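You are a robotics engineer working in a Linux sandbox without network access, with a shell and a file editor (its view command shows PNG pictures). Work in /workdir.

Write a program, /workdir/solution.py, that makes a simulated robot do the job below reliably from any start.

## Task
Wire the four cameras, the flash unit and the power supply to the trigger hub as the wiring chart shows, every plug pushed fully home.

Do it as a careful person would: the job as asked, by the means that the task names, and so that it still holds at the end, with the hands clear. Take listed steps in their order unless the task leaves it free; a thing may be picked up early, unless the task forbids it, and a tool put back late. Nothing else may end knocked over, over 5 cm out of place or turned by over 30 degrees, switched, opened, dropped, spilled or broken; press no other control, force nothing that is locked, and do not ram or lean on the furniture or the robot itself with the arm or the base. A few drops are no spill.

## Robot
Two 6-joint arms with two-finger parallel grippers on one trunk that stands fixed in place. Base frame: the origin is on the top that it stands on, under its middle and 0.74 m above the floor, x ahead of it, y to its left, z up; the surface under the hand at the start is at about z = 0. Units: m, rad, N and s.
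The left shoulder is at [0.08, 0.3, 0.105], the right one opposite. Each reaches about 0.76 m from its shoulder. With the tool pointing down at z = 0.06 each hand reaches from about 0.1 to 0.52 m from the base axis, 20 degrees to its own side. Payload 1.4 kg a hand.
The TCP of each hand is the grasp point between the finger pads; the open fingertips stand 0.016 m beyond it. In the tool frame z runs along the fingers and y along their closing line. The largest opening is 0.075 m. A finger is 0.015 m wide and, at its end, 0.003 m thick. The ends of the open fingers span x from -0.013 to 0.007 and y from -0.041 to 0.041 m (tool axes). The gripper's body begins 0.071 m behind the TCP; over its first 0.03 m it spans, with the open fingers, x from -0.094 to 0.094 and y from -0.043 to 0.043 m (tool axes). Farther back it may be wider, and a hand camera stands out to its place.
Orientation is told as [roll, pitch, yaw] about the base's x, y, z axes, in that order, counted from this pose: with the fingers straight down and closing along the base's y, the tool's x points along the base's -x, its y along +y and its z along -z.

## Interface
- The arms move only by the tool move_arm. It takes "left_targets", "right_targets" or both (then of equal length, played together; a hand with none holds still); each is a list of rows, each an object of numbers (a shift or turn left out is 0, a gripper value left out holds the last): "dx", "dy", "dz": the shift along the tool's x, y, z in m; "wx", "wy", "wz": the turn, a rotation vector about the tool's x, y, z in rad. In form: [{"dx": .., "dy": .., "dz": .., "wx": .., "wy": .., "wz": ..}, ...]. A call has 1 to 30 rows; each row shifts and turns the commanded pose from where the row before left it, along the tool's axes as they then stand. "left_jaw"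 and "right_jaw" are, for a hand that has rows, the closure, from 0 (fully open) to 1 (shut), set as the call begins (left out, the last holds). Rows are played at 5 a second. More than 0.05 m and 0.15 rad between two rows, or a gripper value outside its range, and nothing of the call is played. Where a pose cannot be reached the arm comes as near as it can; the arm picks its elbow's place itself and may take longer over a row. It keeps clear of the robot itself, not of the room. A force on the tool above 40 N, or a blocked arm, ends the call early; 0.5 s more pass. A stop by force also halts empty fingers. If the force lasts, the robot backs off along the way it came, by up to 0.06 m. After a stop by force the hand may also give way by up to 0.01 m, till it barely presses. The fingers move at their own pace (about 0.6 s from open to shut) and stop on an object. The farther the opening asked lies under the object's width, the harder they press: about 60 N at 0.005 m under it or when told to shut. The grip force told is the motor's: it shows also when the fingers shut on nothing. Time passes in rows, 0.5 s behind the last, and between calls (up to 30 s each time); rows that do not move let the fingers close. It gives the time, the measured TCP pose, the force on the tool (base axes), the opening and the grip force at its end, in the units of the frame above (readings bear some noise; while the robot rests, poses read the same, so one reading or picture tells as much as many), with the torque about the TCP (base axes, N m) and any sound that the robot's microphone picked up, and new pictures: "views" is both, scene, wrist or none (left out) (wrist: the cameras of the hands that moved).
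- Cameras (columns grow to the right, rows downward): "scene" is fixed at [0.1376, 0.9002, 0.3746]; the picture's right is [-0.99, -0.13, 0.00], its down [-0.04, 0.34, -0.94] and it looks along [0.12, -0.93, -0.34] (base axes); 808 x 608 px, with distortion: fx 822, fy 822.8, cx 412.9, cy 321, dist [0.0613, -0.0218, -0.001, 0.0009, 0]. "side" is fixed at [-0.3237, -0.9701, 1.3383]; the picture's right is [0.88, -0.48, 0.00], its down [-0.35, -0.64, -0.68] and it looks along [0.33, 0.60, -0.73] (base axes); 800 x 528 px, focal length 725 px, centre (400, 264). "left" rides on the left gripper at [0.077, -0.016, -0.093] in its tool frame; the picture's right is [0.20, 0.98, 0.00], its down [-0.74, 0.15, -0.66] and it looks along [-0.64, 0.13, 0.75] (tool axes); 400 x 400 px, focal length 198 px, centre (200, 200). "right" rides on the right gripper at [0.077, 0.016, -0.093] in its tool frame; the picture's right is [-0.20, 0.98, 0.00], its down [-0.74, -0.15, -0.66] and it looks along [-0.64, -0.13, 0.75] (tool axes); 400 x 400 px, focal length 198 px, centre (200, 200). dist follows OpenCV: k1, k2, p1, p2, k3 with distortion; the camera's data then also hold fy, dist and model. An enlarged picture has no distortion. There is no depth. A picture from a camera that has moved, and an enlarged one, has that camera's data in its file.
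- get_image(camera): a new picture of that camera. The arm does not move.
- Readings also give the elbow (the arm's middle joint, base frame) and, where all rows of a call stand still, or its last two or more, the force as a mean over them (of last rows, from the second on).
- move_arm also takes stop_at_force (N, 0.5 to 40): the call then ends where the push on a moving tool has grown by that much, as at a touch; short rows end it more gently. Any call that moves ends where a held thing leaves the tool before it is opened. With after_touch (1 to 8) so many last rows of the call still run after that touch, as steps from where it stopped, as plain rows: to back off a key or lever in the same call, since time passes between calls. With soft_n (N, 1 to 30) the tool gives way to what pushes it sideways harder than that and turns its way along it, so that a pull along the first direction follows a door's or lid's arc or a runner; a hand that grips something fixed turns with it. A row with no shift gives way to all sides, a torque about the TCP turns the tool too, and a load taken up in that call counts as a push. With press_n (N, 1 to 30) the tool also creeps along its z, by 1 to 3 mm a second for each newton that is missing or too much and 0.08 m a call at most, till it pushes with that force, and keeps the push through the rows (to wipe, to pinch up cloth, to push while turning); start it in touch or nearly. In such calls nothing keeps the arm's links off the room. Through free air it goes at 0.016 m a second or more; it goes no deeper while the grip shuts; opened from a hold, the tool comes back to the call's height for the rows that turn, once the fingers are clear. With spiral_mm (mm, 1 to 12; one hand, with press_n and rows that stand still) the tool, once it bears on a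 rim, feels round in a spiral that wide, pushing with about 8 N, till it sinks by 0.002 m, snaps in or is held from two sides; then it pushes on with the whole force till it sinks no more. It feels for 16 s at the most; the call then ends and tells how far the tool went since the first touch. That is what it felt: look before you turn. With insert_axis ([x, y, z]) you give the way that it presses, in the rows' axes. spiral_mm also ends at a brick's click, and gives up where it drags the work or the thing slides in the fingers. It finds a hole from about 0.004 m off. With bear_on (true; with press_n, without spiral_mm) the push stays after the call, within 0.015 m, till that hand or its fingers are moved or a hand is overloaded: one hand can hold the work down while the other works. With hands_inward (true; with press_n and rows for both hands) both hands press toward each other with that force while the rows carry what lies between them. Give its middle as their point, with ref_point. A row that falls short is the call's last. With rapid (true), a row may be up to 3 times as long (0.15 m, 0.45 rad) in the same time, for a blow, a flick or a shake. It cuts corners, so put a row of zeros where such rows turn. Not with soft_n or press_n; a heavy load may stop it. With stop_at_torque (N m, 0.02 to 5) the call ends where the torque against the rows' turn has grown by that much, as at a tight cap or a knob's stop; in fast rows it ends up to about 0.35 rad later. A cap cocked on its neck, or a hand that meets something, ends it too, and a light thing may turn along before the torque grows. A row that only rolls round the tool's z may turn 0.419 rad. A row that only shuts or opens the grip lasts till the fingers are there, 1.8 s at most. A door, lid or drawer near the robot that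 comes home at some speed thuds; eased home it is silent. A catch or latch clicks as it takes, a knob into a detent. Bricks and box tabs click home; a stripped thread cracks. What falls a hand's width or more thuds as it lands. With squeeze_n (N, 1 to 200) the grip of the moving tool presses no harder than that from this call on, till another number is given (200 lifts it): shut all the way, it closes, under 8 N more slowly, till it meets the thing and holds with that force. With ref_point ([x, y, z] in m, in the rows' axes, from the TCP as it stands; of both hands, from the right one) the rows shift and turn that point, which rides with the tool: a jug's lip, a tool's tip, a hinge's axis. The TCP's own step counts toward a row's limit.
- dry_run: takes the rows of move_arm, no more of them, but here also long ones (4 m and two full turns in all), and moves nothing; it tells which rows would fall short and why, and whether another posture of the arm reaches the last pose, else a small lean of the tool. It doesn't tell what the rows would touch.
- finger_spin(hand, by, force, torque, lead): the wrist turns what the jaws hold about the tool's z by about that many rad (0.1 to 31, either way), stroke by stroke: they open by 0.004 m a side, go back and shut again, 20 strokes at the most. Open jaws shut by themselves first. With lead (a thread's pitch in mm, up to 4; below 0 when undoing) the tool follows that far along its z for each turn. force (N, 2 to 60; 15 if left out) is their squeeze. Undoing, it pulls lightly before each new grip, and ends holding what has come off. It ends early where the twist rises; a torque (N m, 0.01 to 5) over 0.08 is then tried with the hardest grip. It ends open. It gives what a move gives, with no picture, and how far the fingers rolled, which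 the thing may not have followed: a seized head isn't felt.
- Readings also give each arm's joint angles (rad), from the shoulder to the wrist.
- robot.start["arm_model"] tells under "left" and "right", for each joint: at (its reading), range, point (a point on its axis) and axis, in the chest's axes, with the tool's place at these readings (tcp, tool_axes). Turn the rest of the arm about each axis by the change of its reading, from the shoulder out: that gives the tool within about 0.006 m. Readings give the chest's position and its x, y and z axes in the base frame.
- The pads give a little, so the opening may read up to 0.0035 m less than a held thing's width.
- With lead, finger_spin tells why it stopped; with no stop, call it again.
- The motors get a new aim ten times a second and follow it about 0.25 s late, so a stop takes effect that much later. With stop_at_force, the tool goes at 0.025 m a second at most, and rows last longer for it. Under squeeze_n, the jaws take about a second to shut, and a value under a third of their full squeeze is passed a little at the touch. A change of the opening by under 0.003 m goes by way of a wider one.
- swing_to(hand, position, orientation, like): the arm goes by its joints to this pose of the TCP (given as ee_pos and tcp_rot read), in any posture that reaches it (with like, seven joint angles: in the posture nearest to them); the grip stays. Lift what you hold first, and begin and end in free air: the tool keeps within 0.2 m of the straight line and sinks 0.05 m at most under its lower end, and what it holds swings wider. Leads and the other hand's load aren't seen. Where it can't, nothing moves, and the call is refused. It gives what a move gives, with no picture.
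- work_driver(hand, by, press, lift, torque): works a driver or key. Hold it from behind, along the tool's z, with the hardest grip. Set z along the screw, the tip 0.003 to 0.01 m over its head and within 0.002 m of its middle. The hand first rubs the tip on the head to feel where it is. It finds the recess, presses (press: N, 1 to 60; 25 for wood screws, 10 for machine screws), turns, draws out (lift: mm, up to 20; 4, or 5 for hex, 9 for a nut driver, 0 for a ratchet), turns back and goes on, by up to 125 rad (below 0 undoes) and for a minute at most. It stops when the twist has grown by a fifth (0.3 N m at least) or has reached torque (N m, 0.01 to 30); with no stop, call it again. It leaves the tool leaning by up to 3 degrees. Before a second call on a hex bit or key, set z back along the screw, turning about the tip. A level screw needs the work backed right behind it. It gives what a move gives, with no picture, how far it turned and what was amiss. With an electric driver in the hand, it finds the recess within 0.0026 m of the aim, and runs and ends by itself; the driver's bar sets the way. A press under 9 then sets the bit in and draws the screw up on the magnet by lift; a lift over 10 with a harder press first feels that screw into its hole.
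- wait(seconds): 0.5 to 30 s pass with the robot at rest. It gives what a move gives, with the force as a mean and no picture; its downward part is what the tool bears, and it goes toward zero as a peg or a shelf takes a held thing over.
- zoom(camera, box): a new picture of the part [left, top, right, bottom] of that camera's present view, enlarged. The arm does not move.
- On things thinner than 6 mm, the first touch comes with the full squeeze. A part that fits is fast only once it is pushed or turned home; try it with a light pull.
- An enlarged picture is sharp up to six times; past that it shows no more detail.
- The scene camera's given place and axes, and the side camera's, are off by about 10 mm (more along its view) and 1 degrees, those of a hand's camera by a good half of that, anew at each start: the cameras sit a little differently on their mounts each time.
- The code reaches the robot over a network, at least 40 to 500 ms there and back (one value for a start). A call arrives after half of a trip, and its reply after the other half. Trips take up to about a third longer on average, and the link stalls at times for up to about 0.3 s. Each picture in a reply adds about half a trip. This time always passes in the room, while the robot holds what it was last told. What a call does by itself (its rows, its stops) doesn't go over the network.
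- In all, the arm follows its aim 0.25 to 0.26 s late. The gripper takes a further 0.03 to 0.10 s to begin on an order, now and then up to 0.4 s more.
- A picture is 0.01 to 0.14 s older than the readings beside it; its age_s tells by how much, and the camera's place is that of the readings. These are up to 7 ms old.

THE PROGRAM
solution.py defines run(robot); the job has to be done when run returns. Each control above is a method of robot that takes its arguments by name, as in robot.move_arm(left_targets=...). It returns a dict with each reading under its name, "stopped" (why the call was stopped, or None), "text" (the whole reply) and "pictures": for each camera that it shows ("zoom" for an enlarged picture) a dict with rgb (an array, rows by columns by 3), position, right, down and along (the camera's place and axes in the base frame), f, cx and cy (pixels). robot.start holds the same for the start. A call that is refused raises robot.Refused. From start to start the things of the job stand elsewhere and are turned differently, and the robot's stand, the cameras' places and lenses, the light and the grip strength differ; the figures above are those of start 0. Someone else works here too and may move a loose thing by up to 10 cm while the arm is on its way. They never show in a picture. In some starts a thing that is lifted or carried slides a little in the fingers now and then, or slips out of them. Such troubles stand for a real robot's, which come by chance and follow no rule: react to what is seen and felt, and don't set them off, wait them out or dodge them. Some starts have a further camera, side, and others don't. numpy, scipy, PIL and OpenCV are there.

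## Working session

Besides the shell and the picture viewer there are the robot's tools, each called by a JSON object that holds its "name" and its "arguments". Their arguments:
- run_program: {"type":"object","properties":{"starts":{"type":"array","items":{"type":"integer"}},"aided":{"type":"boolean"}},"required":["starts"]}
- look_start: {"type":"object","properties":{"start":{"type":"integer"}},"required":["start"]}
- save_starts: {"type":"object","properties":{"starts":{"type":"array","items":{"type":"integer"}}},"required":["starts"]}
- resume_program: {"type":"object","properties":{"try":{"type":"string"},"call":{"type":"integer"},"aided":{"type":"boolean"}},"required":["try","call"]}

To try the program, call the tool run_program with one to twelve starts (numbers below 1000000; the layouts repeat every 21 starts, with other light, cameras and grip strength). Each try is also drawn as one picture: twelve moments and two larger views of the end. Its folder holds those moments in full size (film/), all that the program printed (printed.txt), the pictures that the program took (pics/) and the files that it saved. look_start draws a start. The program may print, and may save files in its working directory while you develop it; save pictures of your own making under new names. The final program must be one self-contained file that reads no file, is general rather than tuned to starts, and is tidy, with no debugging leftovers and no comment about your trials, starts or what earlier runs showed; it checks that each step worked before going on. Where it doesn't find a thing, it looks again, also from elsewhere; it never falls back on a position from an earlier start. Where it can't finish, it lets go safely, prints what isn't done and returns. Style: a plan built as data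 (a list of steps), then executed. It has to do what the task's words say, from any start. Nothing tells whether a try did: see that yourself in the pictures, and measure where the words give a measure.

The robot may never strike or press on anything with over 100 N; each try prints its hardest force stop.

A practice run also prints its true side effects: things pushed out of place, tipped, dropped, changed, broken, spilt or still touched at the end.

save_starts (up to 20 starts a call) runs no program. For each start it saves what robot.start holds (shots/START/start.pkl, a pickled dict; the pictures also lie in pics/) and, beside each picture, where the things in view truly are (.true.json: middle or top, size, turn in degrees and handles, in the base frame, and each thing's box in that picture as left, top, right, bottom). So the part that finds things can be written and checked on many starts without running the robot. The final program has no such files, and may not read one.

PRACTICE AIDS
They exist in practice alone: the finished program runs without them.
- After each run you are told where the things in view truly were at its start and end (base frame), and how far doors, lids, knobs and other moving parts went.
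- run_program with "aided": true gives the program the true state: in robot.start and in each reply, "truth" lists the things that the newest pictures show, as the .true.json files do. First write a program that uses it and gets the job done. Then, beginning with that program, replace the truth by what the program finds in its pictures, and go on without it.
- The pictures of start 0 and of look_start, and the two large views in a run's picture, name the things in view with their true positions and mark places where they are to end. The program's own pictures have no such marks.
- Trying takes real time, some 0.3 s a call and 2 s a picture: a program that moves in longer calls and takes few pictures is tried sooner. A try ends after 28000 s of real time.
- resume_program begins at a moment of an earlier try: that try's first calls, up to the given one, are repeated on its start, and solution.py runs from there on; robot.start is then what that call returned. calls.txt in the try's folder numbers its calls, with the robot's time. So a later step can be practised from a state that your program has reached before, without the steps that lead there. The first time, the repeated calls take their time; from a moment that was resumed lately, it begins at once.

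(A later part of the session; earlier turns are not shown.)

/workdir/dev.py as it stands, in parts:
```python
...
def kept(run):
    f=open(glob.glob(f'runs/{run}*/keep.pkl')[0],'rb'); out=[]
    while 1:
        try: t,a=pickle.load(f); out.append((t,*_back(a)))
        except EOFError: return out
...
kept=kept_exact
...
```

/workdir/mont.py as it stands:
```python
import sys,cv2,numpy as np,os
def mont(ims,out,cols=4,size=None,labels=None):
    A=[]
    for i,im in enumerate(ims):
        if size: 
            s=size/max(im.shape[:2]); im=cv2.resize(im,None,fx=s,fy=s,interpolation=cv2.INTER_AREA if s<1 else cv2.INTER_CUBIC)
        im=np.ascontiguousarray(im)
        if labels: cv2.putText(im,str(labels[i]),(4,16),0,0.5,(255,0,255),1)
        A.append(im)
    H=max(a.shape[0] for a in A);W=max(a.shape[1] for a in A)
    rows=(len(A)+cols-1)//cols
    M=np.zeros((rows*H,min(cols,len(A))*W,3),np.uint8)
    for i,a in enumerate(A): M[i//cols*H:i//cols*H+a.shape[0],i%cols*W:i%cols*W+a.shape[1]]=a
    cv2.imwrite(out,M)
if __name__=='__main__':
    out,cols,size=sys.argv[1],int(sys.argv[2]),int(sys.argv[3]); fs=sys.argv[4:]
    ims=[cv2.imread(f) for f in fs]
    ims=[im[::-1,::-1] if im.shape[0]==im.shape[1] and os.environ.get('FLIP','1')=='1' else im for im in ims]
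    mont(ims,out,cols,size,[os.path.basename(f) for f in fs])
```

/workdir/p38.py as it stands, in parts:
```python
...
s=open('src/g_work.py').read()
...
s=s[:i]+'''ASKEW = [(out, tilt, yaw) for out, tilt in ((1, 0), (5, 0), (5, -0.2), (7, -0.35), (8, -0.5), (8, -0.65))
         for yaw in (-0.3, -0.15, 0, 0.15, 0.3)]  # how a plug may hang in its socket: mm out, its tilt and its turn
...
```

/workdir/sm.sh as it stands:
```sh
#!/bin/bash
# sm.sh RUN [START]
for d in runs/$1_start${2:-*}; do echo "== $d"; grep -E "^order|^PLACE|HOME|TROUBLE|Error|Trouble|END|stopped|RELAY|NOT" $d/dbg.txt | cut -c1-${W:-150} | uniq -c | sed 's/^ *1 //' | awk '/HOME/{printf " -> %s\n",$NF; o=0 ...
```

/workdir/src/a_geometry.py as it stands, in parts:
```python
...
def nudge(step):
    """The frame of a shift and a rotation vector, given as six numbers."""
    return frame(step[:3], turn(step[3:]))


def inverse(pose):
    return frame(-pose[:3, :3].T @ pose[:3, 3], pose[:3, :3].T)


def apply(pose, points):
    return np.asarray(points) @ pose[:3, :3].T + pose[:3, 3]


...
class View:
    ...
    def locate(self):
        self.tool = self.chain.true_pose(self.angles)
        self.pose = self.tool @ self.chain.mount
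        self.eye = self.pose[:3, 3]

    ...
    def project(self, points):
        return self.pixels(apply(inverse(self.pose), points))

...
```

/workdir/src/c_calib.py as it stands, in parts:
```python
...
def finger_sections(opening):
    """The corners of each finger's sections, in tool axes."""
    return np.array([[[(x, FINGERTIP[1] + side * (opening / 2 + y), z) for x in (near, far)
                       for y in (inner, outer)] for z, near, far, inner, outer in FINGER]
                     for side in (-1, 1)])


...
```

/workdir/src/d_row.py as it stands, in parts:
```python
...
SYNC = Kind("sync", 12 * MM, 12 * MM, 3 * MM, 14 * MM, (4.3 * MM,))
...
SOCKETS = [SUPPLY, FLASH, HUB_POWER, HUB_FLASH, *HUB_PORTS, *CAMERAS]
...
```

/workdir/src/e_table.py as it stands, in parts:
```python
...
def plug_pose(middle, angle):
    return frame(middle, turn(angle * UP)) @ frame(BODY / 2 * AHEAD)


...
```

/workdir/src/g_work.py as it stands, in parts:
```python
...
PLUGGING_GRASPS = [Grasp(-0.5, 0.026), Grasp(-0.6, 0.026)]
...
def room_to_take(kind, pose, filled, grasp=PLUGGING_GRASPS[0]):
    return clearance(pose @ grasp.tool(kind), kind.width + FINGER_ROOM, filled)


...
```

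{"name": "run_program", "arguments": {"starts": [127,130,131,153,154,135,118,98,99,100,101,124]}}

```text
start 127: the program ran to its end; ended at 1582 s after 829 calls; force stops 0; side effects: none; picture: runs/039_start127/film.png
truly, at the start (base frame, m): power lead middle [0.277, 0.259, 0.004]; power plug middle [0.384, 0.283, 0.006], turned -95.0 degrees; power plug middle [0.377, 0.216, 0.006], turned -95.0 degrees; sync lead middle [0.196, -0.233, 0.003]; sync plug middle [0.307, -0.251, 0.006], turned -117.0 degrees; sync plug middle [0.276, -0.312, 0.006], turned -117.0 degrees; data lead middle [0.211, 0.23, 0.003]; data plug middle [0.319, 0.252, 0.006], turned -97.0 degrees; data plug middle [0.311, 0.185, 0.006], turned -97.0 degrees; data lead middle [0.285, 0.14, 0.003]; data plug middle [0.399, 0.138, 0.006], turned -116.0 degrees; data plug middle [0.369, 0.077, 0.006], turned -116.0 degrees; data lead middle [0.224, -0.013, 0.005]; data plug middle [0.334, 0.017, 0.006], turned -94.0 degrees; data plug middle [0.322, -0.049, 0.006], turned -91.0 degrees; data lead middle [0.198, -0.104, 0.004]
truly, at the end (base frame, m): power lead middle [0.328, 0.241, 0.028]; power plug middle [0.421, 0.34, 0.05], turned -90.0 degrees; power plug middle [0.421, 0.14, 0.049], turned -91.0 degrees; sync lead middle [0.328, -0.159, 0.03]; sync plug middle [0.423, -0.06, 0.05], turned -90.0 degrees; sync plug middle [0.423, -0.26, 0.05], turned -90.0 degrees; data lead middle [0.326, 0.184, 0.027]; data plug middle [0.421, 0.268, 0.05], turned -90.0 degrees; data plug middle [0.421, 0.1, 0.05], turned -90.0 degrees; data lead middle [0.324, 0.123, 0.025]; data plug middle [0.421, 0.205, 0.05], turned -90.0 degrees; data plug middle [0.421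, 0.06, 0.05], turned -90.0 degrees; data lead middle [0.321, -0.074, 0.025]; data plug middle [0.421, -0.02, 0.05], turned -90.0 degrees; data plug middle [0.421, -0.125, 0.05], turned -90.0 degrees; data lead middle [0.33, -0.083, 0.029]
plug in the other end of the lead of the blue camera: the plug lies otherwise than it seemed
All six leads are plugged in.

start 130: the program ran to its end; ended at 1529 s after 885 calls; force stops 0; side effects: none; picture: runs/039_start130/film.png
truly, at the start (base frame, m): power lead middle [0.228, 0.423, 0.003]; power plug middle [0.334, 0.394, 0.006], turned -124.0 degrees; power plug middle [0.296, 0.337, 0.006], turned -122.0 degrees; sync lead middle [0.261, -0.239, 0.003]; sync plug middle [0.36, -0.187, 0.006], turned -80.0 degrees; sync plug middle [0.371, -0.254, 0.006], turned -80.0 degrees; data lead middle [0.287, 0.327, 0.003]; data plug middle [0.395, 0.342, 0.006], turned -101.0 degrees; data plug middle [0.383, 0.275, 0.006], turned -100.0 degrees; data lead middle [0.23, 0.153, 0.004]; data plug middle [0.31, 0.23, 0.006], turned -64.0 degrees; data plug middle [0.338, 0.167, 0.006], turned -63.0 degrees; data lead middle [0.266, 0.09, 0.004]; data plug middle [0.373, 0.118, 0.006], turned -94.0 degrees; data plug middle [0.368, 0.051, 0.006], turned -94.0 degrees; data lead middle [0.207, -0.057, 0.003]
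truly, at the end (base frame, m): power lead middle [0.329, 0.34, 0.029]; power plug middle [0.421, 0.44, 0.049], turned -90.0 degrees; power plug middle [0.421, 0.24, 0.05], turned -90.0 degrees; sync lead middle [0.328, -0.059, 0.03]; sync plug middle [0.422, 0.04, 0.05], turned -90.0 degrees; sync plug middle [0.423, -0.16, 0.05], turned -91.0 degrees; data lead middle [0.326, 0.286, 0.024]; data plug middle [0.421, 0.368, 0.05], turned -90.0 degrees; data plug middle [0.421, 0.2, 0.05], turned -90.0 degrees; data lead middle [0.335, 0.2, 0.03]; data plug middle [0.421, 0.305, 0.05], turned -90.0 degrees; data plug middle [0.421, 0.16, 0.05], turned -89.0 degrees; data lead middle [0.329, 0.058, 0.029]; data plug middle [0.421, 0.08, 0.05], turned -91.0 degrees; data plug middle [0.421, -0.025, 0.05], turned -90.0 degrees; data lead middle [0.33, 0.016, 0.031]
All six leads are plugged in.

start 131: the program ran to its end; ended at 1686 s after 751 calls; force stops 0; side effects: none; picture: runs/039_start131/film.png
truly, at the start (base frame, m): power lead middle [0.205, 0.285, 0.004]; power plug middle [0.309, 0.32, 0.006], turned -91.0 degrees; power plug middle [0.31, 0.251, 0.006], turned -90.0 degrees; sync lead middle [0.249, -0.243, 0.003]; sync plug middle [0.361, -0.246, 0.006], turned -109.0 degrees; sync plug middle [0.338, -0.31, 0.006], turned -109.0 degrees; data lead middle [0.294, 0.229, 0.003]; data plug middle [0.403, 0.24, 0.006], turned -102.0 degrees; data plug middle [0.389, 0.174, 0.006], turned -102.0 degrees; data lead middle [0.238, 0.144, 0.03]; data plug middle [0.352, 0.147, 0.009], turned -20.0 degrees; data plug middle [0.291, 0.058, 0.012], turned -52.0 degrees; data lead middle [0.248, 0.029, 0.003]; data plug middle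 [0.353, -0.004, 0.006], turned -124.0 degrees; data plug middle [0.313, -0.058, 0.006], turned -126.0 degrees; data lead middle [0.303, -0.155, 0.003]
truly, at the end (base frame, m): power lead middle [0.329, 0.24, 0.029]; power plug middle [0.421, 0.34, 0.049], turned -90.0 degrees; power plug middle [0.421, 0.14, 0.05], turned -90.0 degrees; sync lead middle [0.328, -0.159, 0.031]; sync plug middle [0.423, -0.06, 0.05], turned -90.0 degrees; sync plug middle [0.423, -0.26, 0.05], turned -91.0 degrees; data lead middle [0.325, 0.184, 0.026]; data plug middle [0.421, 0.268, 0.05], turned -90.0 degrees; data plug middle [0.421, 0.1, 0.05], turned -90.0 degrees; data lead middle [0.324, 0.134, 0.024]; data plug middle [0.421, 0.205, 0.05], turned -90.0 degrees; data plug middle [0.421, 0.06, 0.049], turned -90.0 degrees; data lead middle [0.33, -0.083, 0.029]; data plug middle [0.421, 0.02, 0.05], turned -90.0 degrees; data plug middle [0.421, -0.188, 0.05], turned -90.0 degrees; data lead middle [0.321, -0.073, 0.026]
All six leads are plugged in.

start 153: the program ran to its end; ended at 1385 s after 715 calls; force stops 0; side effects: none; picture: runs/039_start153/film.png
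truly, at the start (base frame, m): power lead middle [0.234, 0.338, 0.003]; power plug middle [0.328, 0.394, 0.006], turned -76.0 degrees; power plug middle [0.344, 0.33, 0.006], turned -82.0 degrees; sync lead middle [0.273, -0.335, 0.003]; sync plug middle [0.364, -0.27, 0.006], turned -73.0 degrees; sync plug middle [0.385, -0.335, 0.006], turned -73.0 degrees; data lead middle [0.225, 0.239, 0.003]; data plug middle [0.321, 0.28, 0.006], turned -86.0 degrees; data plug middle [0.336, 0.219, 0.006], turned -89.0 degrees; data lead middle [0.24, 0.067, 0.004]; data plug middle [0.328, 0.133, 0.006], turned -71.0 degrees; data plug middle [0.349, 0.069, 0.006], turned -72.0 degrees; data lead middle [0.216, 0.002, 0.004]; data plug middle [0.326, 0.001, 0.006], turned -107.0 degrees; data plug middle [0.303, -0.063, 0.006], turned -109.0 degrees; data lead middle [0.327, -0.089, 0.003]
truly, at the end (base frame, m): power lead middle [0.329, 0.24, 0.028]; power plug middle [0.421, 0.34, 0.049], turned -90.0 degrees; power plug middle [0.421, 0.14, 0.05], turned -90.0 degrees; sync lead middle [0.329, -0.159, 0.027]; sync plug middle [0.423, -0.06, 0.05], turned -90.0 degrees; sync plug middle [0.423, -0.26, 0.049], turned -91.0 degrees; data lead middle [0.326, 0.184, 0.027]; data plug middle [0.421, 0.268, 0.05], turned -90.0 degrees; data plug middle [0.421, 0.1, 0.05], turned -90.0 degrees; data lead middle [0.327, 0.116, 0.025]; data plug middle [0.421, 0.205, 0.05], turned -90.0 degrees; data plug middle [0.421, 0.06, 0.05], turned -90.0 degrees; data lead middle [0.341, -0.029, 0.03]; data plug middle [0.421, -0.02, 0.05], turned -89.0 degrees; data plug middle [0.421, -0.125, 0.05], turned -91.0 degrees; data lead middle [0.341, -0.101, 0.027]
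All six leads are plugged in.

start 154: the program ran to its end; ended at 1853 s after 902 calls; force stops 1, the hardest at 40 N; side effects: none; picture: runs/039_start154/film.png
truly, at the start (base frame, m): power lead middle [0.278, 0.301, 0.003]; power plug middle [0.387, 0.316, 0.006], turned -100.0 degrees; power plug middle [0.375, 0.249, 0.006], turned -100.0 degrees; sync lead middle [0.288, -0.321, 0.003]; sync plug middle [0.392, -0.267, 0.006], turned -90.0 degrees; sync plug middle [0.392, -0.335, 0.006], turned -90.0 degrees; data lead middle [0.272, 0.077, 0.003]; data plug middle [0.348, 0.156, 0.006], turned -62.0 degrees; data plug middle [0.38, 0.097, 0.006], turned -61.0 degrees; data lead middle [0.215, -0.025, 0.003]; data plug middle [0.312, 0.026, 0.006], turned -76.0 degrees; data plug middle [0.323, -0.039, 0.006], turned -80.0 degrees; data lead middle [0.326, -0.065, 0.003]; data plug middle [0.41, 0.011, 0.006], turned -107.0 degrees; data plug middle [0.39, -0.055, 0.006], turned -107.0 degrees; data lead middle [0.207, -0.262, 0.003]
truly, at the end (base frame, m): power lead middle [0.328, 0.14, 0.03]; power plug middle [0.421, 0.24, 0.049], turned -90.0 degrees; power plug middle [0.421, 0.04, 0.05], turned -90.0 degrees; sync lead middle [0.33, -0.266, 0.027]; sync plug middle [0.423, -0.16, 0.05], turned -90.0 degrees; sync plug middle [0.423, -0.36, 0.05], turned -91.0 degrees; data lead middle [0.325, 0.084, 0.027]; data plug middle [0.421, 0.168, 0.05], turned -90.0 degrees; data plug middle [0.421, 0.0, 0.05], turned -90.0 degrees; data lead middle [0.324, 0.033, 0.025]; data plug middle [0.421, 0.105, 0.05], turned -90.0 degrees; data plug middle [0.421, -0.04, 0.05], turned -90.0 degrees; data lead middle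 [0.34, -0.204, 0.032]; data plug middle [0.421, -0.08, 0.05], turned -90.0 degrees; data plug middle [0.421, -0.288, 0.05], turned -90.0 degrees; data lead middle [0.321, -0.168, 0.024]
plug in one end of the lead of the flash unit: the lead is caught
plug in the other end of the lead of the flash unit: the right arm stopped: stopped in row 6 (right hand): the force on the tool passed its limit at 40 N (the readings are from after the stop); the commanded pose is now the measured one
plug in the other end of the lead of the flash unit: something is in the fingers' way
plug in the other end of the lead of the flash unit: something is in the fingers' way
plug in one end of the lead of the green camera: something is in the fingers' way
All six leads are plugged in.

start 135: the program ran to its end; ended at 1616 s after 951 calls; force stops 0; side effects: none; picture: runs/039_start135/film.png
truly, at the start (base frame, m): power lead middle [0.312, 0.191, 0.003]; power plug middle [0.418, 0.198, 0.006], turned -98.0 degrees; power plug middle [0.408, 0.131, 0.006], turned -98.0 degrees; sync lead middle [0.325, -0.47, 0.003]; sync plug middle [0.418, -0.406, 0.006], turned -73.0 degrees; sync plug middle [0.437, -0.471, 0.006], turned -73.0 degrees; data lead middle [0.194, 0.128, 0.004]; data plug middle [0.304, 0.141, 0.006], turned -101.0 degrees; data plug middle [0.289, 0.074, 0.006], turned -100.0 degrees; data lead middle [0.267, 0.068, 0.003]; data plug middle [0.37, 0.031, 0.006], turned -128.0 degrees; data plug middle [0.328, -0.022, 0.006], turned -128.0 degrees; data lead middle [0.285, -0.075, 0.003]; data plug middle [0.394, -0.035, 0.006], turned -103.0 degrees; data plug middle [0.378, -0.102, 0.006], turned -103.0 degrees; data lead middle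 [0.28, -0.276, 0.003]
truly, at the end (base frame, m): power lead middle [0.329, 0.149, 0.03]; power plug middle [0.421, 0.24, 0.05], turned -90.0 degrees; power plug middle [0.421, 0.041, 0.05], turned -92.0 degrees; sync lead middle [0.328, -0.26, 0.03]; sync plug middle [0.423, -0.16, 0.05], turned -90.0 degrees; sync plug middle [0.423, -0.36, 0.05], turned -90.0 degrees; data lead middle [0.325, 0.084, 0.028]; data plug middle [0.421, 0.0, 0.05], turned -90.0 degrees; data lead middle [0.324, 0.032, 0.025]; data plug middle [0.421, 0.105, 0.05], turned -90.0 degrees; data plug middle [0.421, -0.04, 0.05], turned -90.0 degrees; data lead middle [0.333, -0.196, 0.029]; data plug middle [0.421, -0.08, 0.05], turned -90.0 degrees; data plug middle [0.421, -0.288, 0.05], turned -90.0 degrees; data lead middle [0.321, -0.173, 0.024]; data plug middle [0.421, -0.12, 0.05], turned -90.0 degrees
All six leads are plugged in.

start 118: the program ran to its end; ended at 1551 s after 957 calls; force stops 0; side effects: none; picture: runs/039_start118/film.png
truly, at the start (base frame, m): power lead middle [0.293, 0.271, 0.003]; power plug middle [0.373, 0.297, 0.006], turned -62.0 degrees; power plug middle [0.405, 0.237, 0.006], turned -62.0 degrees; sync lead middle [0.278, -0.282, 0.004]; sync plug middle [0.39, -0.272, 0.006], turned -102.0 degrees; sync plug middle [0.374, -0.338, 0.006], turned -104.0 degrees; data lead middle [0.177, 0.244, 0.003]; data plug middle [0.286, 0.237, 0.006], turned -111.0 degrees; data plug middle [0.262, 0.174, 0.006], turned -111.0 degrees; data lead middle [0.27, 0.143, 0.003]; data plug middle [0.383, 0.172, 0.006], turned -125.0 degrees; data plug middle [0.344, 0.116, 0.006], turned -125.0 degrees; data lead middle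 [0.271, 0.027, 0.003]; data plug middle [0.38, 0.018, 0.006], turned -113.0 degrees; data plug middle [0.354, -0.045, 0.006], turned -113.0 degrees; data lead middle [0.236, -0.208, 0.003]
truly, at the end (base frame, m): power lead middle [0.335, 0.256, 0.026]; power plug middle [0.421, 0.34, 0.049], turned -90.0 degrees; power plug middle [0.421, 0.14, 0.049], turned -90.0 degrees; sync lead middle [0.328, -0.159, 0.03]; sync plug middle [0.423, -0.06, 0.05], turned -90.0 degrees; sync plug middle [0.423, -0.26, 0.049], turned -91.0 degrees; data lead middle [0.326, 0.184, 0.026]; data plug middle [0.421, 0.268, 0.05], turned -90.0 degrees; data plug middle [0.421, 0.1, 0.05], turned -90.0 degrees; data lead middle [0.335, 0.104, 0.026]; data plug middle [0.421, 0.205, 0.05], turned -90.0 degrees; data plug middle [0.421, 0.06, 0.05], turned -90.0 degrees; data lead middle [0.321, -0.073, 0.025]; data plug middle [0.421, -0.02, 0.05], turned -90.0 degrees; data plug middle [0.421, -0.125, 0.05], turned -90.0 degrees; data lead middle [0.33, -0.083, 0.029]
plug in the other end of the lead of the red camera: the left arm stopped: stopped in row 9 (left hand): the held thing left the tool; the commanded pose is now the measured one
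All six leads are plugged in.

start 98: the program ran to its end; ended at 1584 s after 723 calls; force stops 0; side effects: none; picture: runs/039_start98/film.png
truly, at the start (base frame, m): power lead middle [0.219, 0.286, 0.003]; power plug middle [0.325, 0.314, 0.006], turned -94.0 degrees; power plug middle [0.321, 0.246, 0.006], turned -94.0 degrees; sync lead middle [0.219, -0.275, 0.004]; sync plug middle [0.329, -0.252, 0.006], turned -95.0 degrees; sync plug middle [0.322, -0.32, 0.006], turned -97.0 degrees; data lead middle [0.177, 0.172, 0.003]; data plug middle [0.287, 0.178, 0.006], turned -105.0 degrees; data plug middle [0.269, 0.113, 0.006], turned -105.0 degrees; data lead middle [0.267, 0.135, 0.008]; data plug middle [0.375, 0.135, 0.006], turned -107.0 degrees; data plug middle [0.355, 0.07, 0.006], turned -107.0 degrees; data lead middle [0.264, 0.005, 0.003]; data plug middle [0.372, 0.022, 0.006], turned -100.0 degrees; data plug middle [0.361, -0.045, 0.006], turned -100.0 degrees; data lead middle [0.243, -0.21, 0.003]
truly, at the end (base frame, m): power lead middle [0.329, 0.239, 0.027]; power plug middle [0.421, 0.34, 0.049], turned -90.0 degrees; power plug middle [0.421, 0.14, 0.05], turned -90.0 degrees; sync lead middle [0.329, -0.159, 0.029]; sync plug middle [0.423, -0.06, 0.05], turned -90.0 degrees; sync plug middle [0.423, -0.26, 0.049], turned -90.0 degrees; data lead middle [0.324, 0.131, 0.025]; data plug middle [0.421, 0.205, 0.05], turned -90.0 degrees; data plug middle [0.421, 0.06, 0.05], turned -90.0 degrees; data lead middle [0.326, 0.188, 0.027]; data plug middle [0.421, 0.268, 0.05], turned -90.0 degrees; data plug middle [0.421, 0.1, 0.05], turned -90.0 degrees; data lead middle [0.322, -0.075, 0.024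]; data plug middle [0.421, -0.02, 0.05], turned -90.0 degrees; data plug middle [0.421, -0.125, 0.049], turned -90.0 degrees; data lead middle [0.331, -0.084, 0.028]
All six leads are plugged in.

start 99: the program ran to its end; ended at 1594 s after 772 calls; force stops 0; side effects: none; picture: runs/039_start99/film.png
truly, at the start (base frame, m): power lead middle [0.204, 0.357, 0.003]; power plug middle [0.313, 0.376, 0.006], turned -98.0 degrees; power plug middle [0.303, 0.308, 0.006], turned -98.0 degrees; sync lead middle [0.284, -0.363, 0.003]; sync plug middle [0.354, -0.276, 0.006], turned -57.0 degrees; sync plug middle [0.392, -0.333, 0.006], turned -57.0 degrees; data lead middle [0.183, 0.223, 0.003]; data plug middle [0.285, 0.26, 0.006], turned -88.0 degrees; data plug middle [0.288, 0.192, 0.006], turned -88.0 degrees; data lead middle [0.303, 0.127, 0.003]; data plug middle [0.384, 0.2, 0.006], turned -66.0 degrees; data plug middle [0.412, 0.138, 0.006], turned -66.0 degrees; data lead middle [0.264, -0.091, 0.004]; data plug middle [0.333, -0.006, 0.006], turned -58.0 degrees; data plug middle [0.369, -0.064, 0.006], turned -57.0 degrees; data lead middle [0.213, -0.113, 0.003]
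truly, at the end (base frame, m): power lead middle [0.329, 0.24, 0.029]; power plug middle [0.421, 0.34, 0.05], turned -90.0 degrees; power plug middle [0.421, 0.14, 0.05], turned -90.0 degrees; sync lead middle [0.328, -0.159, 0.03]; sync plug middle [0.423, -0.06, 0.05], turned -90.0 degrees; sync plug middle [0.422, -0.26, 0.049], turned -90.0 degrees; data lead middle [0.325, 0.184, 0.027]; data plug middle [0.421, 0.268, 0.05], turned -90.0 degrees; data plug middle [0.421, 0.1, 0.05], turned -90.0 degrees; data lead middle [0.324, 0.132, 0.025]; data plug middle [0.421, 0.205, 0.05], turned -90.0 degrees; data plug middle [0.421, 0.06, 0.05], turned -90.0 degrees; data lead middle [0.321, -0.073, 0.025]; data plug middle [0.421, -0.02, 0.05], turned -90.0 degrees; data plug middle [0.421, -0.125, 0.05], turned -90.0 degrees; data lead middle [0.33, -0.083, 0.029]
All six leads are plugged in.

start 100: the program ran to its end; ended at 1564 s after 853 calls; force stops 0; side effects: none; picture: runs/039_start100/film.png
truly, at the start (base frame, m): power lead middle [0.35, 0.463, 0.003]; power plug middle [0.454, 0.429, 0.006], turned -126.0 degrees; power plug middle [0.414, 0.374, 0.006], turned -126.0 degrees; sync lead middle [0.279, -0.287, 0.003]; sync plug middle [0.389, -0.269, 0.006], turned -99.0 degrees; sync plug middle [0.379, -0.336, 0.006], turned -99.0 degrees; data lead middle [0.284, 0.26, 0.003]; data plug middle [0.393, 0.269, 0.006], turned -103.0 degrees; data plug middle [0.377, 0.203, 0.006], turned -103.0 degrees; data lead middle [0.278, 0.129, 0.003]; data plug middle [0.388, 0.135, 0.006], turned -105.0 degrees; data plug middle [0.37, 0.069, 0.006], turned -105.0 degrees; data lead middle [0.234, 0.003, 0.003]; data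 plug middle [0.34, 0.03, 0.006], turned -94.0 degrees; data plug middle [0.335, -0.038, 0.006], turned -94.0 degrees; data lead middle [0.294, -0.12, 0.003]
truly, at the end (base frame, m): power lead middle [0.329, 0.24, 0.028]; power plug middle [0.421, 0.34, 0.049], turned -90.0 degrees; power plug middle [0.421, 0.14, 0.049], turned -90.0 degrees; sync lead middle [0.328, -0.159, 0.031]; sync plug middle [0.423, -0.06, 0.05], turned -90.0 degrees; sync plug middle [0.423, -0.26, 0.05], turned -91.0 degrees; data lead middle [0.325, 0.184, 0.026]; data plug middle [0.421, 0.268, 0.05], turned -90.0 degrees; data plug middle [0.421, 0.1, 0.05], turned -90.0 degrees; data lead middle [0.324, 0.131, 0.025]; data plug middle [0.421, 0.205, 0.05], turned -90.0 degrees; data plug middle [0.421, 0.06, 0.05], turned -90.0 degrees; data lead middle [0.33, -0.084, 0.03]; data plug middle [0.421, 0.02, 0.05], turned -90.0 degrees; data plug middle [0.421, -0.188, 0.05], turned -91.0 degrees; data lead middle [0.321, -0.072, 0.026]
plug in one end of the lead of the green camera: the plug sits too deep in the fingers
All six leads are plugged in.

start 101: the program ran to its end; ended at 1492 s after 715 calls; force stops 0; side effects: none; picture: runs/039_start101/film.png
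truly, at the start (base frame, m): power lead middle [0.224, 0.394, 0.003]; power plug middle [0.333, 0.39, 0.006], turned -110.0 degrees; power plug middle [0.31, 0.326, 0.006], turned -110.0 degrees; sync lead middle [0.227, -0.32, 0.003]; sync plug middle [0.317, -0.254, 0.006], turned -71.0 degrees; sync plug middle [0.339, -0.318, 0.006], turned -71.0 degrees; data lead middle [0.249, 0.259, 0.003]; data plug middle [0.359, 0.256, 0.006], turned -110.0 degrees; data plug middle [0.336, 0.192, 0.006], turned -110.0 degrees; data lead middle [0.275, 0.094, 0.003]; data plug middle [0.379, 0.13, 0.006], turned -89.0 degrees; data plug middle [0.38, 0.062, 0.006], turned -89.0 degrees; data lead middle [0.22, 0.019, 0.004]; data plug middle [0.331, 0.021, 0.006], turned -104.0 degrees; data plug middle [0.31, -0.042, 0.006], turned -109.0 degrees; data lead middle [0.23, -0.099, 0.003]
truly, at the end (base frame, m): power lead middle [0.329, 0.24, 0.029]; power plug middle [0.421, 0.34, 0.049], turned -90.0 degrees; power plug middle [0.421, 0.14, 0.05], turned -90.0 degrees; sync lead middle [0.328, -0.159, 0.031]; sync plug middle [0.423, -0.06, 0.05], turned -90.0 degrees; sync plug middle [0.423, -0.26, 0.05], turned -91.0 degrees; data lead middle [0.326, 0.184, 0.025]; data plug middle [0.421, 0.268, 0.05], turned -90.0 degrees; data plug middle [0.421, 0.1, 0.05], turned -90.0 degrees; data lead middle [0.324, 0.133, 0.026]; data plug middle [0.421, 0.205, 0.05], turned -90.0 degrees; data plug middle [0.421, 0.06, 0.05], turned -90.0 degrees; data lead middle [0.33, -0.084, 0.029]; data plug middle [0.421, 0.02, 0.05], turned -90.0 degrees; data plug middle [0.421, -0.188, 0.05], turned -90.0 degrees; data lead middle [0.321, -0.071, 0.025]
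plug in one end of the lead of the red camera: the left arm stopped: stopped in row 9 (left hand): the held thing left the tool; the commanded pose is now the measured one
All six leads are plugged in.

start 124: the program ran to its end; ended at 1512 s after 710 calls; force stops 0; side effects: none; picture: runs/039_start124/film.png
truly, at the start (base frame, m): power lead middle [0.273, 0.349, 0.003]; power plug middle [0.38, 0.376, 0.006], turned -94.0 degrees; power plug middle [0.375, 0.308, 0.006], turned -94.0 degrees; sync lead middle [0.183, -0.255, 0.003]; sync plug middle [0.295, -0.244, 0.006], turned -102.0 degrees; sync plug middle [0.28, -0.311, 0.006], turned -102.0 degrees; data lead middle [0.194, 0.249, 0.004]; data plug middle [0.303, 0.253, 0.006], turned -106.0 degrees; data plug middle [0.286, 0.188, 0.006], turned -107.0 degrees; data lead middle [0.267, 0.179, 0.003]; data plug middle [0.376, 0.191, 0.006], turned -102.0 degrees; data plug middle [0.361, 0.124, 0.006], turned -102.0 degrees; data lead middle [0.283, 0.02, 0.003]; data plug middle [0.386, 0.057, 0.006], turned -89.0 degrees; data plug middle [0.388, -0.011, 0.006], turned -89.0 degrees; data lead middle [0.179, -0.119, 0.003]
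truly, at the end (base frame, m): power lead middle [0.328, 0.239, 0.03]; power plug middle [0.421, 0.34, 0.049], turned -90.0 degrees; power plug middle [0.421, 0.14, 0.05], turned -90.0 degrees; sync lead middle [0.328, -0.159, 0.031]; sync plug middle [0.423, -0.06, 0.05], turned -90.0 degrees; sync plug middle [0.423, -0.26, 0.05], turned -91.0 degrees; data lead middle [0.327, 0.171, 0.028]; data plug middle [0.421, 0.268, 0.05], turned -89.0 degrees; data plug middle [0.421, 0.1, 0.049], turned -90.0 degrees; data lead middle [0.325, 0.147, 0.026]; data plug middle [0.421, 0.205, 0.05], turned -90.0 degrees; data plug middle [0.421, 0.06, 0.05], turned -90.0 degrees; data lead middle [0.321, -0.073, 0.025]; data plug middle [0.421, -0.02, 0.05], turned -90.0 degrees; data plug middle [0.421, -0.125, 0.05], turned -90.0 degrees; data lead middle [0.33, -0.083, 0.029]
plug in the other end of the lead of the green camera: the plug sits too deep in the fingers
All six leads are plugged in.
```

```bash
cd /workdir && cp -r src old/src_039; ./sm.sh 039 154 | grep -v "^PLACE.* -> 1$"; grep -B32 -A3 "passed its limit" runs/039_start154/dbg.txt | cut -c1-190; grep -B16 "lead is caught" runs/039_start154/dbg.txt | cut -c1-190
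```

```text
== runs/039_start154
order 7.67 [('yellow', -143), ('flash', -209), ('blue', 70), ('red', 216), ('green', 86), ('power', 374)]
PLACE sync [ -43.8 -275.     6. ] 0 -> the flash's SYNC right -0.5 110
TROUBLE the lead is caught
PLACE sync [ -47.5 -208.8    6. ] 5 -> FLASH right -0.5 44 -> 2
PLACE sync [ -35.  -268.8    6. ] -35 -> the flash's SYNC right -0.6 104
TROUBLE the right arm stopped: stopped in row 6 (right hand): the force on the tool passed its limit at 40 N (the readings are from after the stop); t
PLACE sync [ -35.  -268.8    6. ] -35 -> the flash's SYNC right -0.6 104
TROUBLE something is in the fingers' way
PLACE sync [ -35.  -267.5    6. ] -40 -> the flash's SYNC right -0.6 103
TROUBLE something is in the fingers' way
RELAY sync [ -33.8 -265.     6. ] -40 -> [ -70. -265.    6.] -39 right -0.5 0.05 0 the flash's SYNC
RELAY data [-123.8   85.     5.5] 15 -> [-107.5  110.     5.5] 21 left -0.5 0.026 0.0 camera 2 from the left
PLACE data [-112.5  105.     5.5] 20 -> camera 2 from the left left -0.5 25
TROUBLE something is in the fingers' way
END 1663 cpu 165
     F 26 [  11.2 -298.4   48.3] [ 3.  -0.6 -4.1] False
      lag 7.2 True [-0.6  0.2 -0.2]
TROUBLE the lead is caught
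      [26 table t=573]
leads [(-100, -48, -209, 5, 1.01), (-300, -38, -275, 5, 1.13), (-20, -25, 70, -15, 1.09), (-228, -48, 5, -15, 1.12), (228, -86, 216, 30, 1.02), (60, -54, 156, 30, 1.05), (165, -121, 86, 15, 
PLACE sync [ -47.5 -208.8    6. ] 5 -> FLASH right -0.5 44
      lag 6.4 False [-1.5 -0.9 -1.4]
   hover [2.3 1.  1. ] [-0.7  0.9 -0.2] z 7.0 [0.92, 0.93]
   down [-0.1 -0.9  0.1] z 7.0 0.93 [ 2.  -0.1  1.6] [0.  0.6 0. ]
   closed 11.1 [ 2.  -0.2  0.2]
   held [-0.4 -0.3  0.4] [ 0.  -0.3 -0. ] [0.88, 0.7, 0.92, 0.8, 0.64, 0.43, 0.81]
   held [-0.1 -0.1  0.1] [ 0.  -0.2 -0.1] [0.97, 0.9, 0.93, 0.96, 0.81, 0.5, 0.84]
   held [ 0.  -0.1 -0. ] [ 0.  -0.  -0.1] [0.96, 0.95, 0.93, 0.96, 0.85, 0.5, 0.86]
   socket [0.  0.6 0.2] 0.68 1.0
  try 0 0 0 depth 4.4
   line up [-0.4  0.8  0.2]
   touch [-2.9 -0.6 -2.8] [-2.3  0.3 -0.1] False
     F 5 [   1.9 -100.3   46.3] [-0.5  1.9  0.8] False
     F 13 [   1.8 -100.3   46.2] [-0.6  0.7 -0.1] False
  try 1 0 0 depth 0.8
   line up [ 1.2 -0.4  0.9]
   touch [4.3 0.2 1.1] [-2.7 -1.3 -0.8] False
     F 5 [  5.5 -99.3  51.4] [0.4 0.8 0.2] False
     F 13 [ 10.3 -99.8  50.9] [-3.4 -2.2 -3.1] False
     F 18 [ 12.6 -99.9  51.2] [ 2.7  1.5 -2.1] False
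     F 22 [  14.8 -100.1   51.3] [-4.7 -0.3 -5.8] True
  HOME FLASH after 2
   seat [  0.3 -99.9  50.2] [ 0.1  0.2 -0.1] [-0.   0.5  0.2] 0.0 0.99
      [34 table t=663]
leads [(-300, -35, -269, -35, 0.97), (-20, -24, 70, -15, 1.11), (-228, -46, 5, -15, 1.13), (228, -86, 216, 30, 1.0), (60, -55, 156, 30, 1.06), (165, -123, 86, 15, 1.05), (20, -111, 21, 10, 0
PLACE sync [ -35.  -268.8    6. ] -35 -> the flash's SYNC right -0.6 104
   hover [ 1.1 -1.5  0.7] [-0.7  0.4 -2.9] z 6.7 [0.92, 0.92]
TROUBLE the right arm stopped: stopped in row 6 (right hand): the force on the tool passed its limit at 40 N (the readings are from after the stop); the commanded pose is now the measured on
      [36 table t=695]
leads [(-300, -35, -269, -35, 1.12), (-20, -24, 69, -15, 1.1), (-228, -48, 5, -15, 1.12), (228, -86, 216, 30, 1.03), (60, -55, 155, 30, 1.05), (165, -123, 85, 15, 0.98), (20, -113, 20, 10, 0
PLACE sync [ -35.  -268.8    6. ] -35 -> the flash's SYNC right -0.6 104
  try 1 0 0 depth 3.2
   line up [-0.1 -0.7 -1.5]
   line up [-0.5  0.5 -1. ]
   line up [0.7 0.2 0.9]
   touch [ 2.  -0.  -1.7] [-2.2  1.1 -2.3] False
     F 5 [   5.5 -297.6   49.1] [-2.7 -0.3 -1.9] False
     F 13 [   5.7 -298.1   48.8] [-2.4  0.7 -1.1] False
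  try 2 0 -1.5 depth 4.4
   line up [ 1.4 -0.5  0.2]
   touch [ 1.9  0.7 -0.9] [-1.2  0.1 -1.1] False
     F 5 [   6.5 -298.8   47.5] [-5.   0.8 -2.8] False
     F 13 [   7.9 -299.    47.6] [-4.4  2.  -3.9] False
     F 18 [   9.  -297.9   47.7] [-4.   1.1 -3.9] False
     F 22 [  11.1 -298.9   48.5] [ 1.1  1.4 -5.2] False
     F 26 [  11.2 -298.4   48.3] [ 3.  -0.6 -4.1] False
      lag 7.2 True [-0.6  0.2 -0.2]
TROUBLE the lead is caught
```

```bash
cd /workdir && grep -A16 "passed its limit" runs/039_start154/dbg.txt | cut -c1-170 | tail -14; grep -n "force" runs/039_start154/calls.txt | head; python - <<'EOF'
from dev import *
S={round(s.y*1000):s for s in SOCKETS}
F=[S[k] for k in(-60,-165,-100)]
pose=plug_pose((-0.035,-0.2688,0.006),np.radians(-35))@nudge([0.0011,-0.0015,0.0007,0,0,np.radians(-2.9)])
for g in PLUGGING_GRASPS:
    tool=pose@g.tool(SYNC); print(g,room_to_take(SYNC,pose,F,g)*1000, tool[:3,3]*1000)
    body=np.array(list(itertools.product((-0.094,0.094),(-0.043,0.043),(-0.071,-0.101))))
    print(apply(tool,body)*1000)
    print(apply(tool,finger_sections(0.022)[:,:,1::2].reshape(-1,3))*1000)
EOF
grep -n "def finger_sections" -A16 src/*.py
```

```text
PLACE sync [ -35.  -268.8    6. ] -35 -> the flash's SYNC right -0.6 104
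   hover [ 0.7 -0.6  0.6] [-0.7  0.3 -2.7] z 6.6 [0.92, 0.92]
   down [ 5.4  1.8 13. ] z 6.4 0.87 [-3.9  2.8  6.1] [-3.7  1.6 -5. ]
   down [ 7.1  4.1 12.1] z 6.2 0.88 [-2.1  3.1  7.7] [-5.  2. -5.]
   down [ 6.1  5.5 11.8] z 6.1 0.87 [-4.7  1.4  5.5] [-5.   1.5 -5. ]
TROUBLE something is in the fingers' way
      [41 table t=735]
leads [(-300, -35, -268, -40, 1.1), (-20, -25, 69, -15, 1.08), (-228, -46, 5, -15, 1.11), (228, -86, 214, 25, 1.12), (60, -55, 155, 30, 1.04), (165, -123, 85, 15, 0.95), 
PLACE sync [ -35.  -267.5    6. ] -40 -> the flash's SYNC right -0.6 103
   hover [1.5 0.  0.7] [-0.9  0.4 -1.6] z 6.7 [0.92, 0.92]
   down [ 4.9  4.  14. ] z 6.1 0.91 [-7.7  2.3  5.2] [-4.3  0.3 -5. ]
   down [ 7.4  4.3 13.2] z 5.9 0.89 [-7.5  3.5  5.6] [-5.   0.5 -5. ]
   down [ 6.8  4.6 13. ] z 6.0 0.88 [-9.5  1.3  4.6] [-5.   0.9 -5. ]
TROUBLE something is in the fingers' way
Grasp(pitch=-0.5, back=0.026, yaw=0.0) -3.568050485815183 [ -47.09 -263.48   19.06]
[[ -35.28 -327.18  126.43]
 [ -46.62 -318.34  152.76]
 [  17.55 -259.32  126.43]
 [   6.2  -250.48  152.76]
 [-165.46 -225.83   36.3 ]
 [-176.81 -216.99   62.63]
 [-112.63 -157.97   36.3 ]
 [-123.98 -149.13   62.63]]
[[ -52.48 -273.61    1.9 ]
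 [ -44.24 -280.02    7.61]
 [ -65.43 -269.61   25.52]
 [ -40.3  -289.18   42.92]
 [ -88.94 -271.21   58.3 ]
 [ -50.16 -301.39   85.15]
 [-109.   -259.01   71.78]
 [ -30.05 -320.47  126.43]
 [ -35.53 -251.83    1.9 ]
 [ -27.29 -258.24    7.61]
 [ -42.58 -240.26   25.52]
 [ -17.44 -259.83   42.92]
 [ -46.8  -217.07   58.3 ]
 [  -8.02 -247.26   85.15]
 [ -63.54 -200.62   71.78]
 [  15.4  -262.08  126.43]]
Grasp(pitch=-0.6, back=0.026, yaw=0.0) 3.4022070229498547 [ -48.44 -262.44   18.78]
[[ -45.27 -319.4   130.45]
 [ -58.64 -308.99  155.21]
 [   7.56 -251.54  130.45]
 [  -5.81 -241.13  155.21]
 [-167.71 -224.08   24.3 ]
 [-181.07 -213.68   49.06]
 [-114.88 -156.22   24.3 ]
 [-128.24 -145.82   49.06]]
[[ -52.48 -273.61    1.9 ]
 [ -44.73 -279.64    8.62]
 [ -67.24 -268.2    24.13]
 [ -43.6  -286.6    44.63]
 [ -93.27 -267.84   55.  ]
 [ -56.8  -296.23   86.62]
 [-114.29 -254.89   66.08]
 [ -40.05 -312.69  130.45]
 [ -35.53 -251.83    1.9 ]
 [ -27.78 -257.86    8.62]
 [ -44.39 -238.85   24.13]
 [ -20.75 -257.25   44.63]
 [ -51.13 -213.71   55.  ]
 [ -14.66 -242.1    86.62]
 [ -68.83 -196.5    66.08]
 [   5.41 -254.3   130.45]]
src/c_calib.py:27:def finger_sections(opening):
src/c_calib.py-28-    """The corners of each finger's sections, in tool axes."""
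src/c_calib.py-29-    return np.array([[[(x, FINGERTIP[1] + side * (opening / 2 + y), z) for x in (near, far)
src/c_calib.py-30-                       for y in (inner, outer)] for z, near, far, inner, outer in FINGER]
src/c_calib.py-31-                     for side in (-1, 1)])
src/c_calib.py-32-
src/c_calib.py-33-
src/c_calib.py-34-def mask_fingers(view, opening):
src/c_calib.py-35-    """Mark the fingers in a view, from their shape."""
src/c_calib.py-36-    covered = np.zeros(view.free.shape, np.uint8)
src/c_calib.py-37-    for finger in view.pixels(apply(inverse(view.chain.mount), finger_sections(opening))):
src/c_calib.py-38-        for part in (finger[:2], finger[1:3]):
src/c_calib.py-39-            cv2.fillConvexPoly(covered, cv2.convexHull(part.reshape(-1, 2).round().astype(np.int32)), 1)
src/c_calib.py-40-    view.free = view.free * ~ndimage.binary_dilation(covered, iterations=2)
src/c_calib.py-41-    return view
src/c_calib.py-42-
src/c_calib.py-43-
```

```bash
cd /workdir && ls runs/039_start154 runs/039_start154/film; sed -n 1,5p runs/039_start154/calls.txt; grep -n -i "stop" runs/039_start154/calls.txt | head; cat shots/7/pics/000_scene.true.json | python -c "
import json,sys
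for t in json.load(sys.stdin)['things']:
    if 'plug' not in t['name'] and 'lead' not in t['name']: print(t)"
```

```text
runs/039_start154:
calls.txt
dbg.txt
film
film.png
keep.pkl
pics
printed.txt
solution.py

runs/039_start154/film:
00_0s.png
01_46s.png
02_95s.png
03_172s.png
04_271s.png
05_422s.png
06_651s.png
07_856s.png
08_1056s.png
09_1239s.png
10_1529s.png
11_1853s.png
1 1.4 s move_arm
2 5.6 s move_arm
3 5.9 s get_image
4 6.4 s zoom
5 11.2 s move_arm
```

```bash
cd /workdir && ls runs/039_start154/pics | grep png | wc -l; ls runs/039_start154/pics | grep png | sed -n '60,125p' | tr '\n' ' '; python - <<'EOF'
L=[l.split() for l in open('/workdir/runs/039_start154/calls.txt')]
print(' '.join(f"{l[0]}:{float(l[1]):.0f}{l[3][0]}" for l in L[225:345]))
EOF
```

```text
299
145_right.png 151_zoom.png 154_zoom.png 158_zoom.png 160_zoom.png 162_zoom.png 174_zoom.png 178_left.png 180_left.png 183_left.png 185_left.png 189_right.png 191_right.png 193_right.png 195_right.png 201_zoom.png 204_zoom.png 208_zoom.png 210_zoom.png 212_zoom.png 214_zoom.png 249_left.png 251_left.png 253_left.png 256_left.png 260_right.png 262_right.png 264_right.png 266_right.png 272_zoom.png 275_zoom.png 278_zoom.png 280_zoom.png 282_zoom.png 300_zoom.png 304_left.png 306_left.png 308_left.png 310_left.png 315_right.png 317_right.png 319_right.png 321_right.png 326_zoom.png 333_left.png 335_left.png 337_left.png 339_left.png 343_right.png 345_right.png 347_right.png 349_right.png 355_zoom.png 358_zoom.png 360_zoom.png 362_zoom.png 366_left.png 368_left.png 370_left.png 372_left.png 377_right.png 379_right.png 381_right.png 383_right.png 388_zoom.png 391_zoom.png 226:484g 227:485m 228:488m 229:491d 230:496m 231:497z 232:498d 233:502m 234:502z 235:505m 236:506m 237:507z 238:511m 239:511z 240:516m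 241:516z 242:521m 243:527m 244:528m 245:531m 246:533m 247:536m 248:542m 249:543m 250:546m 251:549m 252:553m 253:555m 254:557m 255:559m 256:563m 257:564z 258:565m 259:567m 260:570m 261:570g 262:572m 263:573g 264:575m 265:575g 266:577m 267:578g 268:579m 269:582m 270:584m 271:585g 272:587m 273:587g 274:589m 275:590g 276:592m 277:592g 278:593m 279:596m 280:599d 281:605m 282:605z 283:606d 284:608m 285:610m 286:613m 287:616m 288:616g 289:618m 290:618g 291:620m 292:621g 293:623m 294:623g 295:624m 296:627m 297:630m 298:630g 299:633m 300:633g 301:635m 302:635g 303:637m 304:638g 305:639m 306:642m 307:645d 308:651m 309:651z 310:652d 311:657m 312:657z 313:661m 314:661z 315:665m 316:666z 317:667m 318:670m 319:673m 320:674g 321:676m 322:676g 323:678m 324:678g 325:680m 326:681g 327:682m 328:685m 329:688m 330:688g 331:690m 332:691g 333:693m 334:693g 335:695m 336:695g 337:697m 338:700m 339:702d 340:708m 341:709z 342:710d 343:714m 344:714z 345:718m
```

```bash
cd /workdir && cat > u75.py <<'EOF'
from dev import *
K=kept('039_start154'); views=K[0][1]; n=len(views)//2
T=[e for e in K if e[0]=='table'][1][1]
out=[]
V=[v for v in views[n:] if v.focal<300]
for v in V[:3]+V[7:10]:
    v.chain=v.chain
    k=2; im=cv2.resize(v.rgb[...,::-1],None,fx=k,fy=k,interpolation=cv2.INTER_CUBIC).copy()
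    out.append((v,im))
W=T[-1].chain
res=[]
for v,im in out:
    v.chain=W; v.locate()
    lo,hi=np.array([-0.002,-0.331,0]),np.array([0.09,-0.265,0.13])
    C=np.array(list(itertools.product(*zip(lo,hi))))
    for a,b in itertools.combinations(range(8),2):
        if (C[a]!=C[b]).sum()==1:
            P=np.linspace(C[a],C[b],40); L=apply(inverse(v.pose),P); P=P[L[:,2]>0.03]
            for p in v.project(P): cv2.circle(im,tuple(((p+.5)*2).astype(int)),1,(0,255,0),-1)
    res.append(cv2.resize(np.ascontiguousarray(im[::-1,::-1]),None,fx=.7,fy=.7,interpolation=cv2.INTER_AREA))
mont(res,'v/a.png',3)
EOF
rm -f v/a.png; python u75.py
```

```text
(no output)
```

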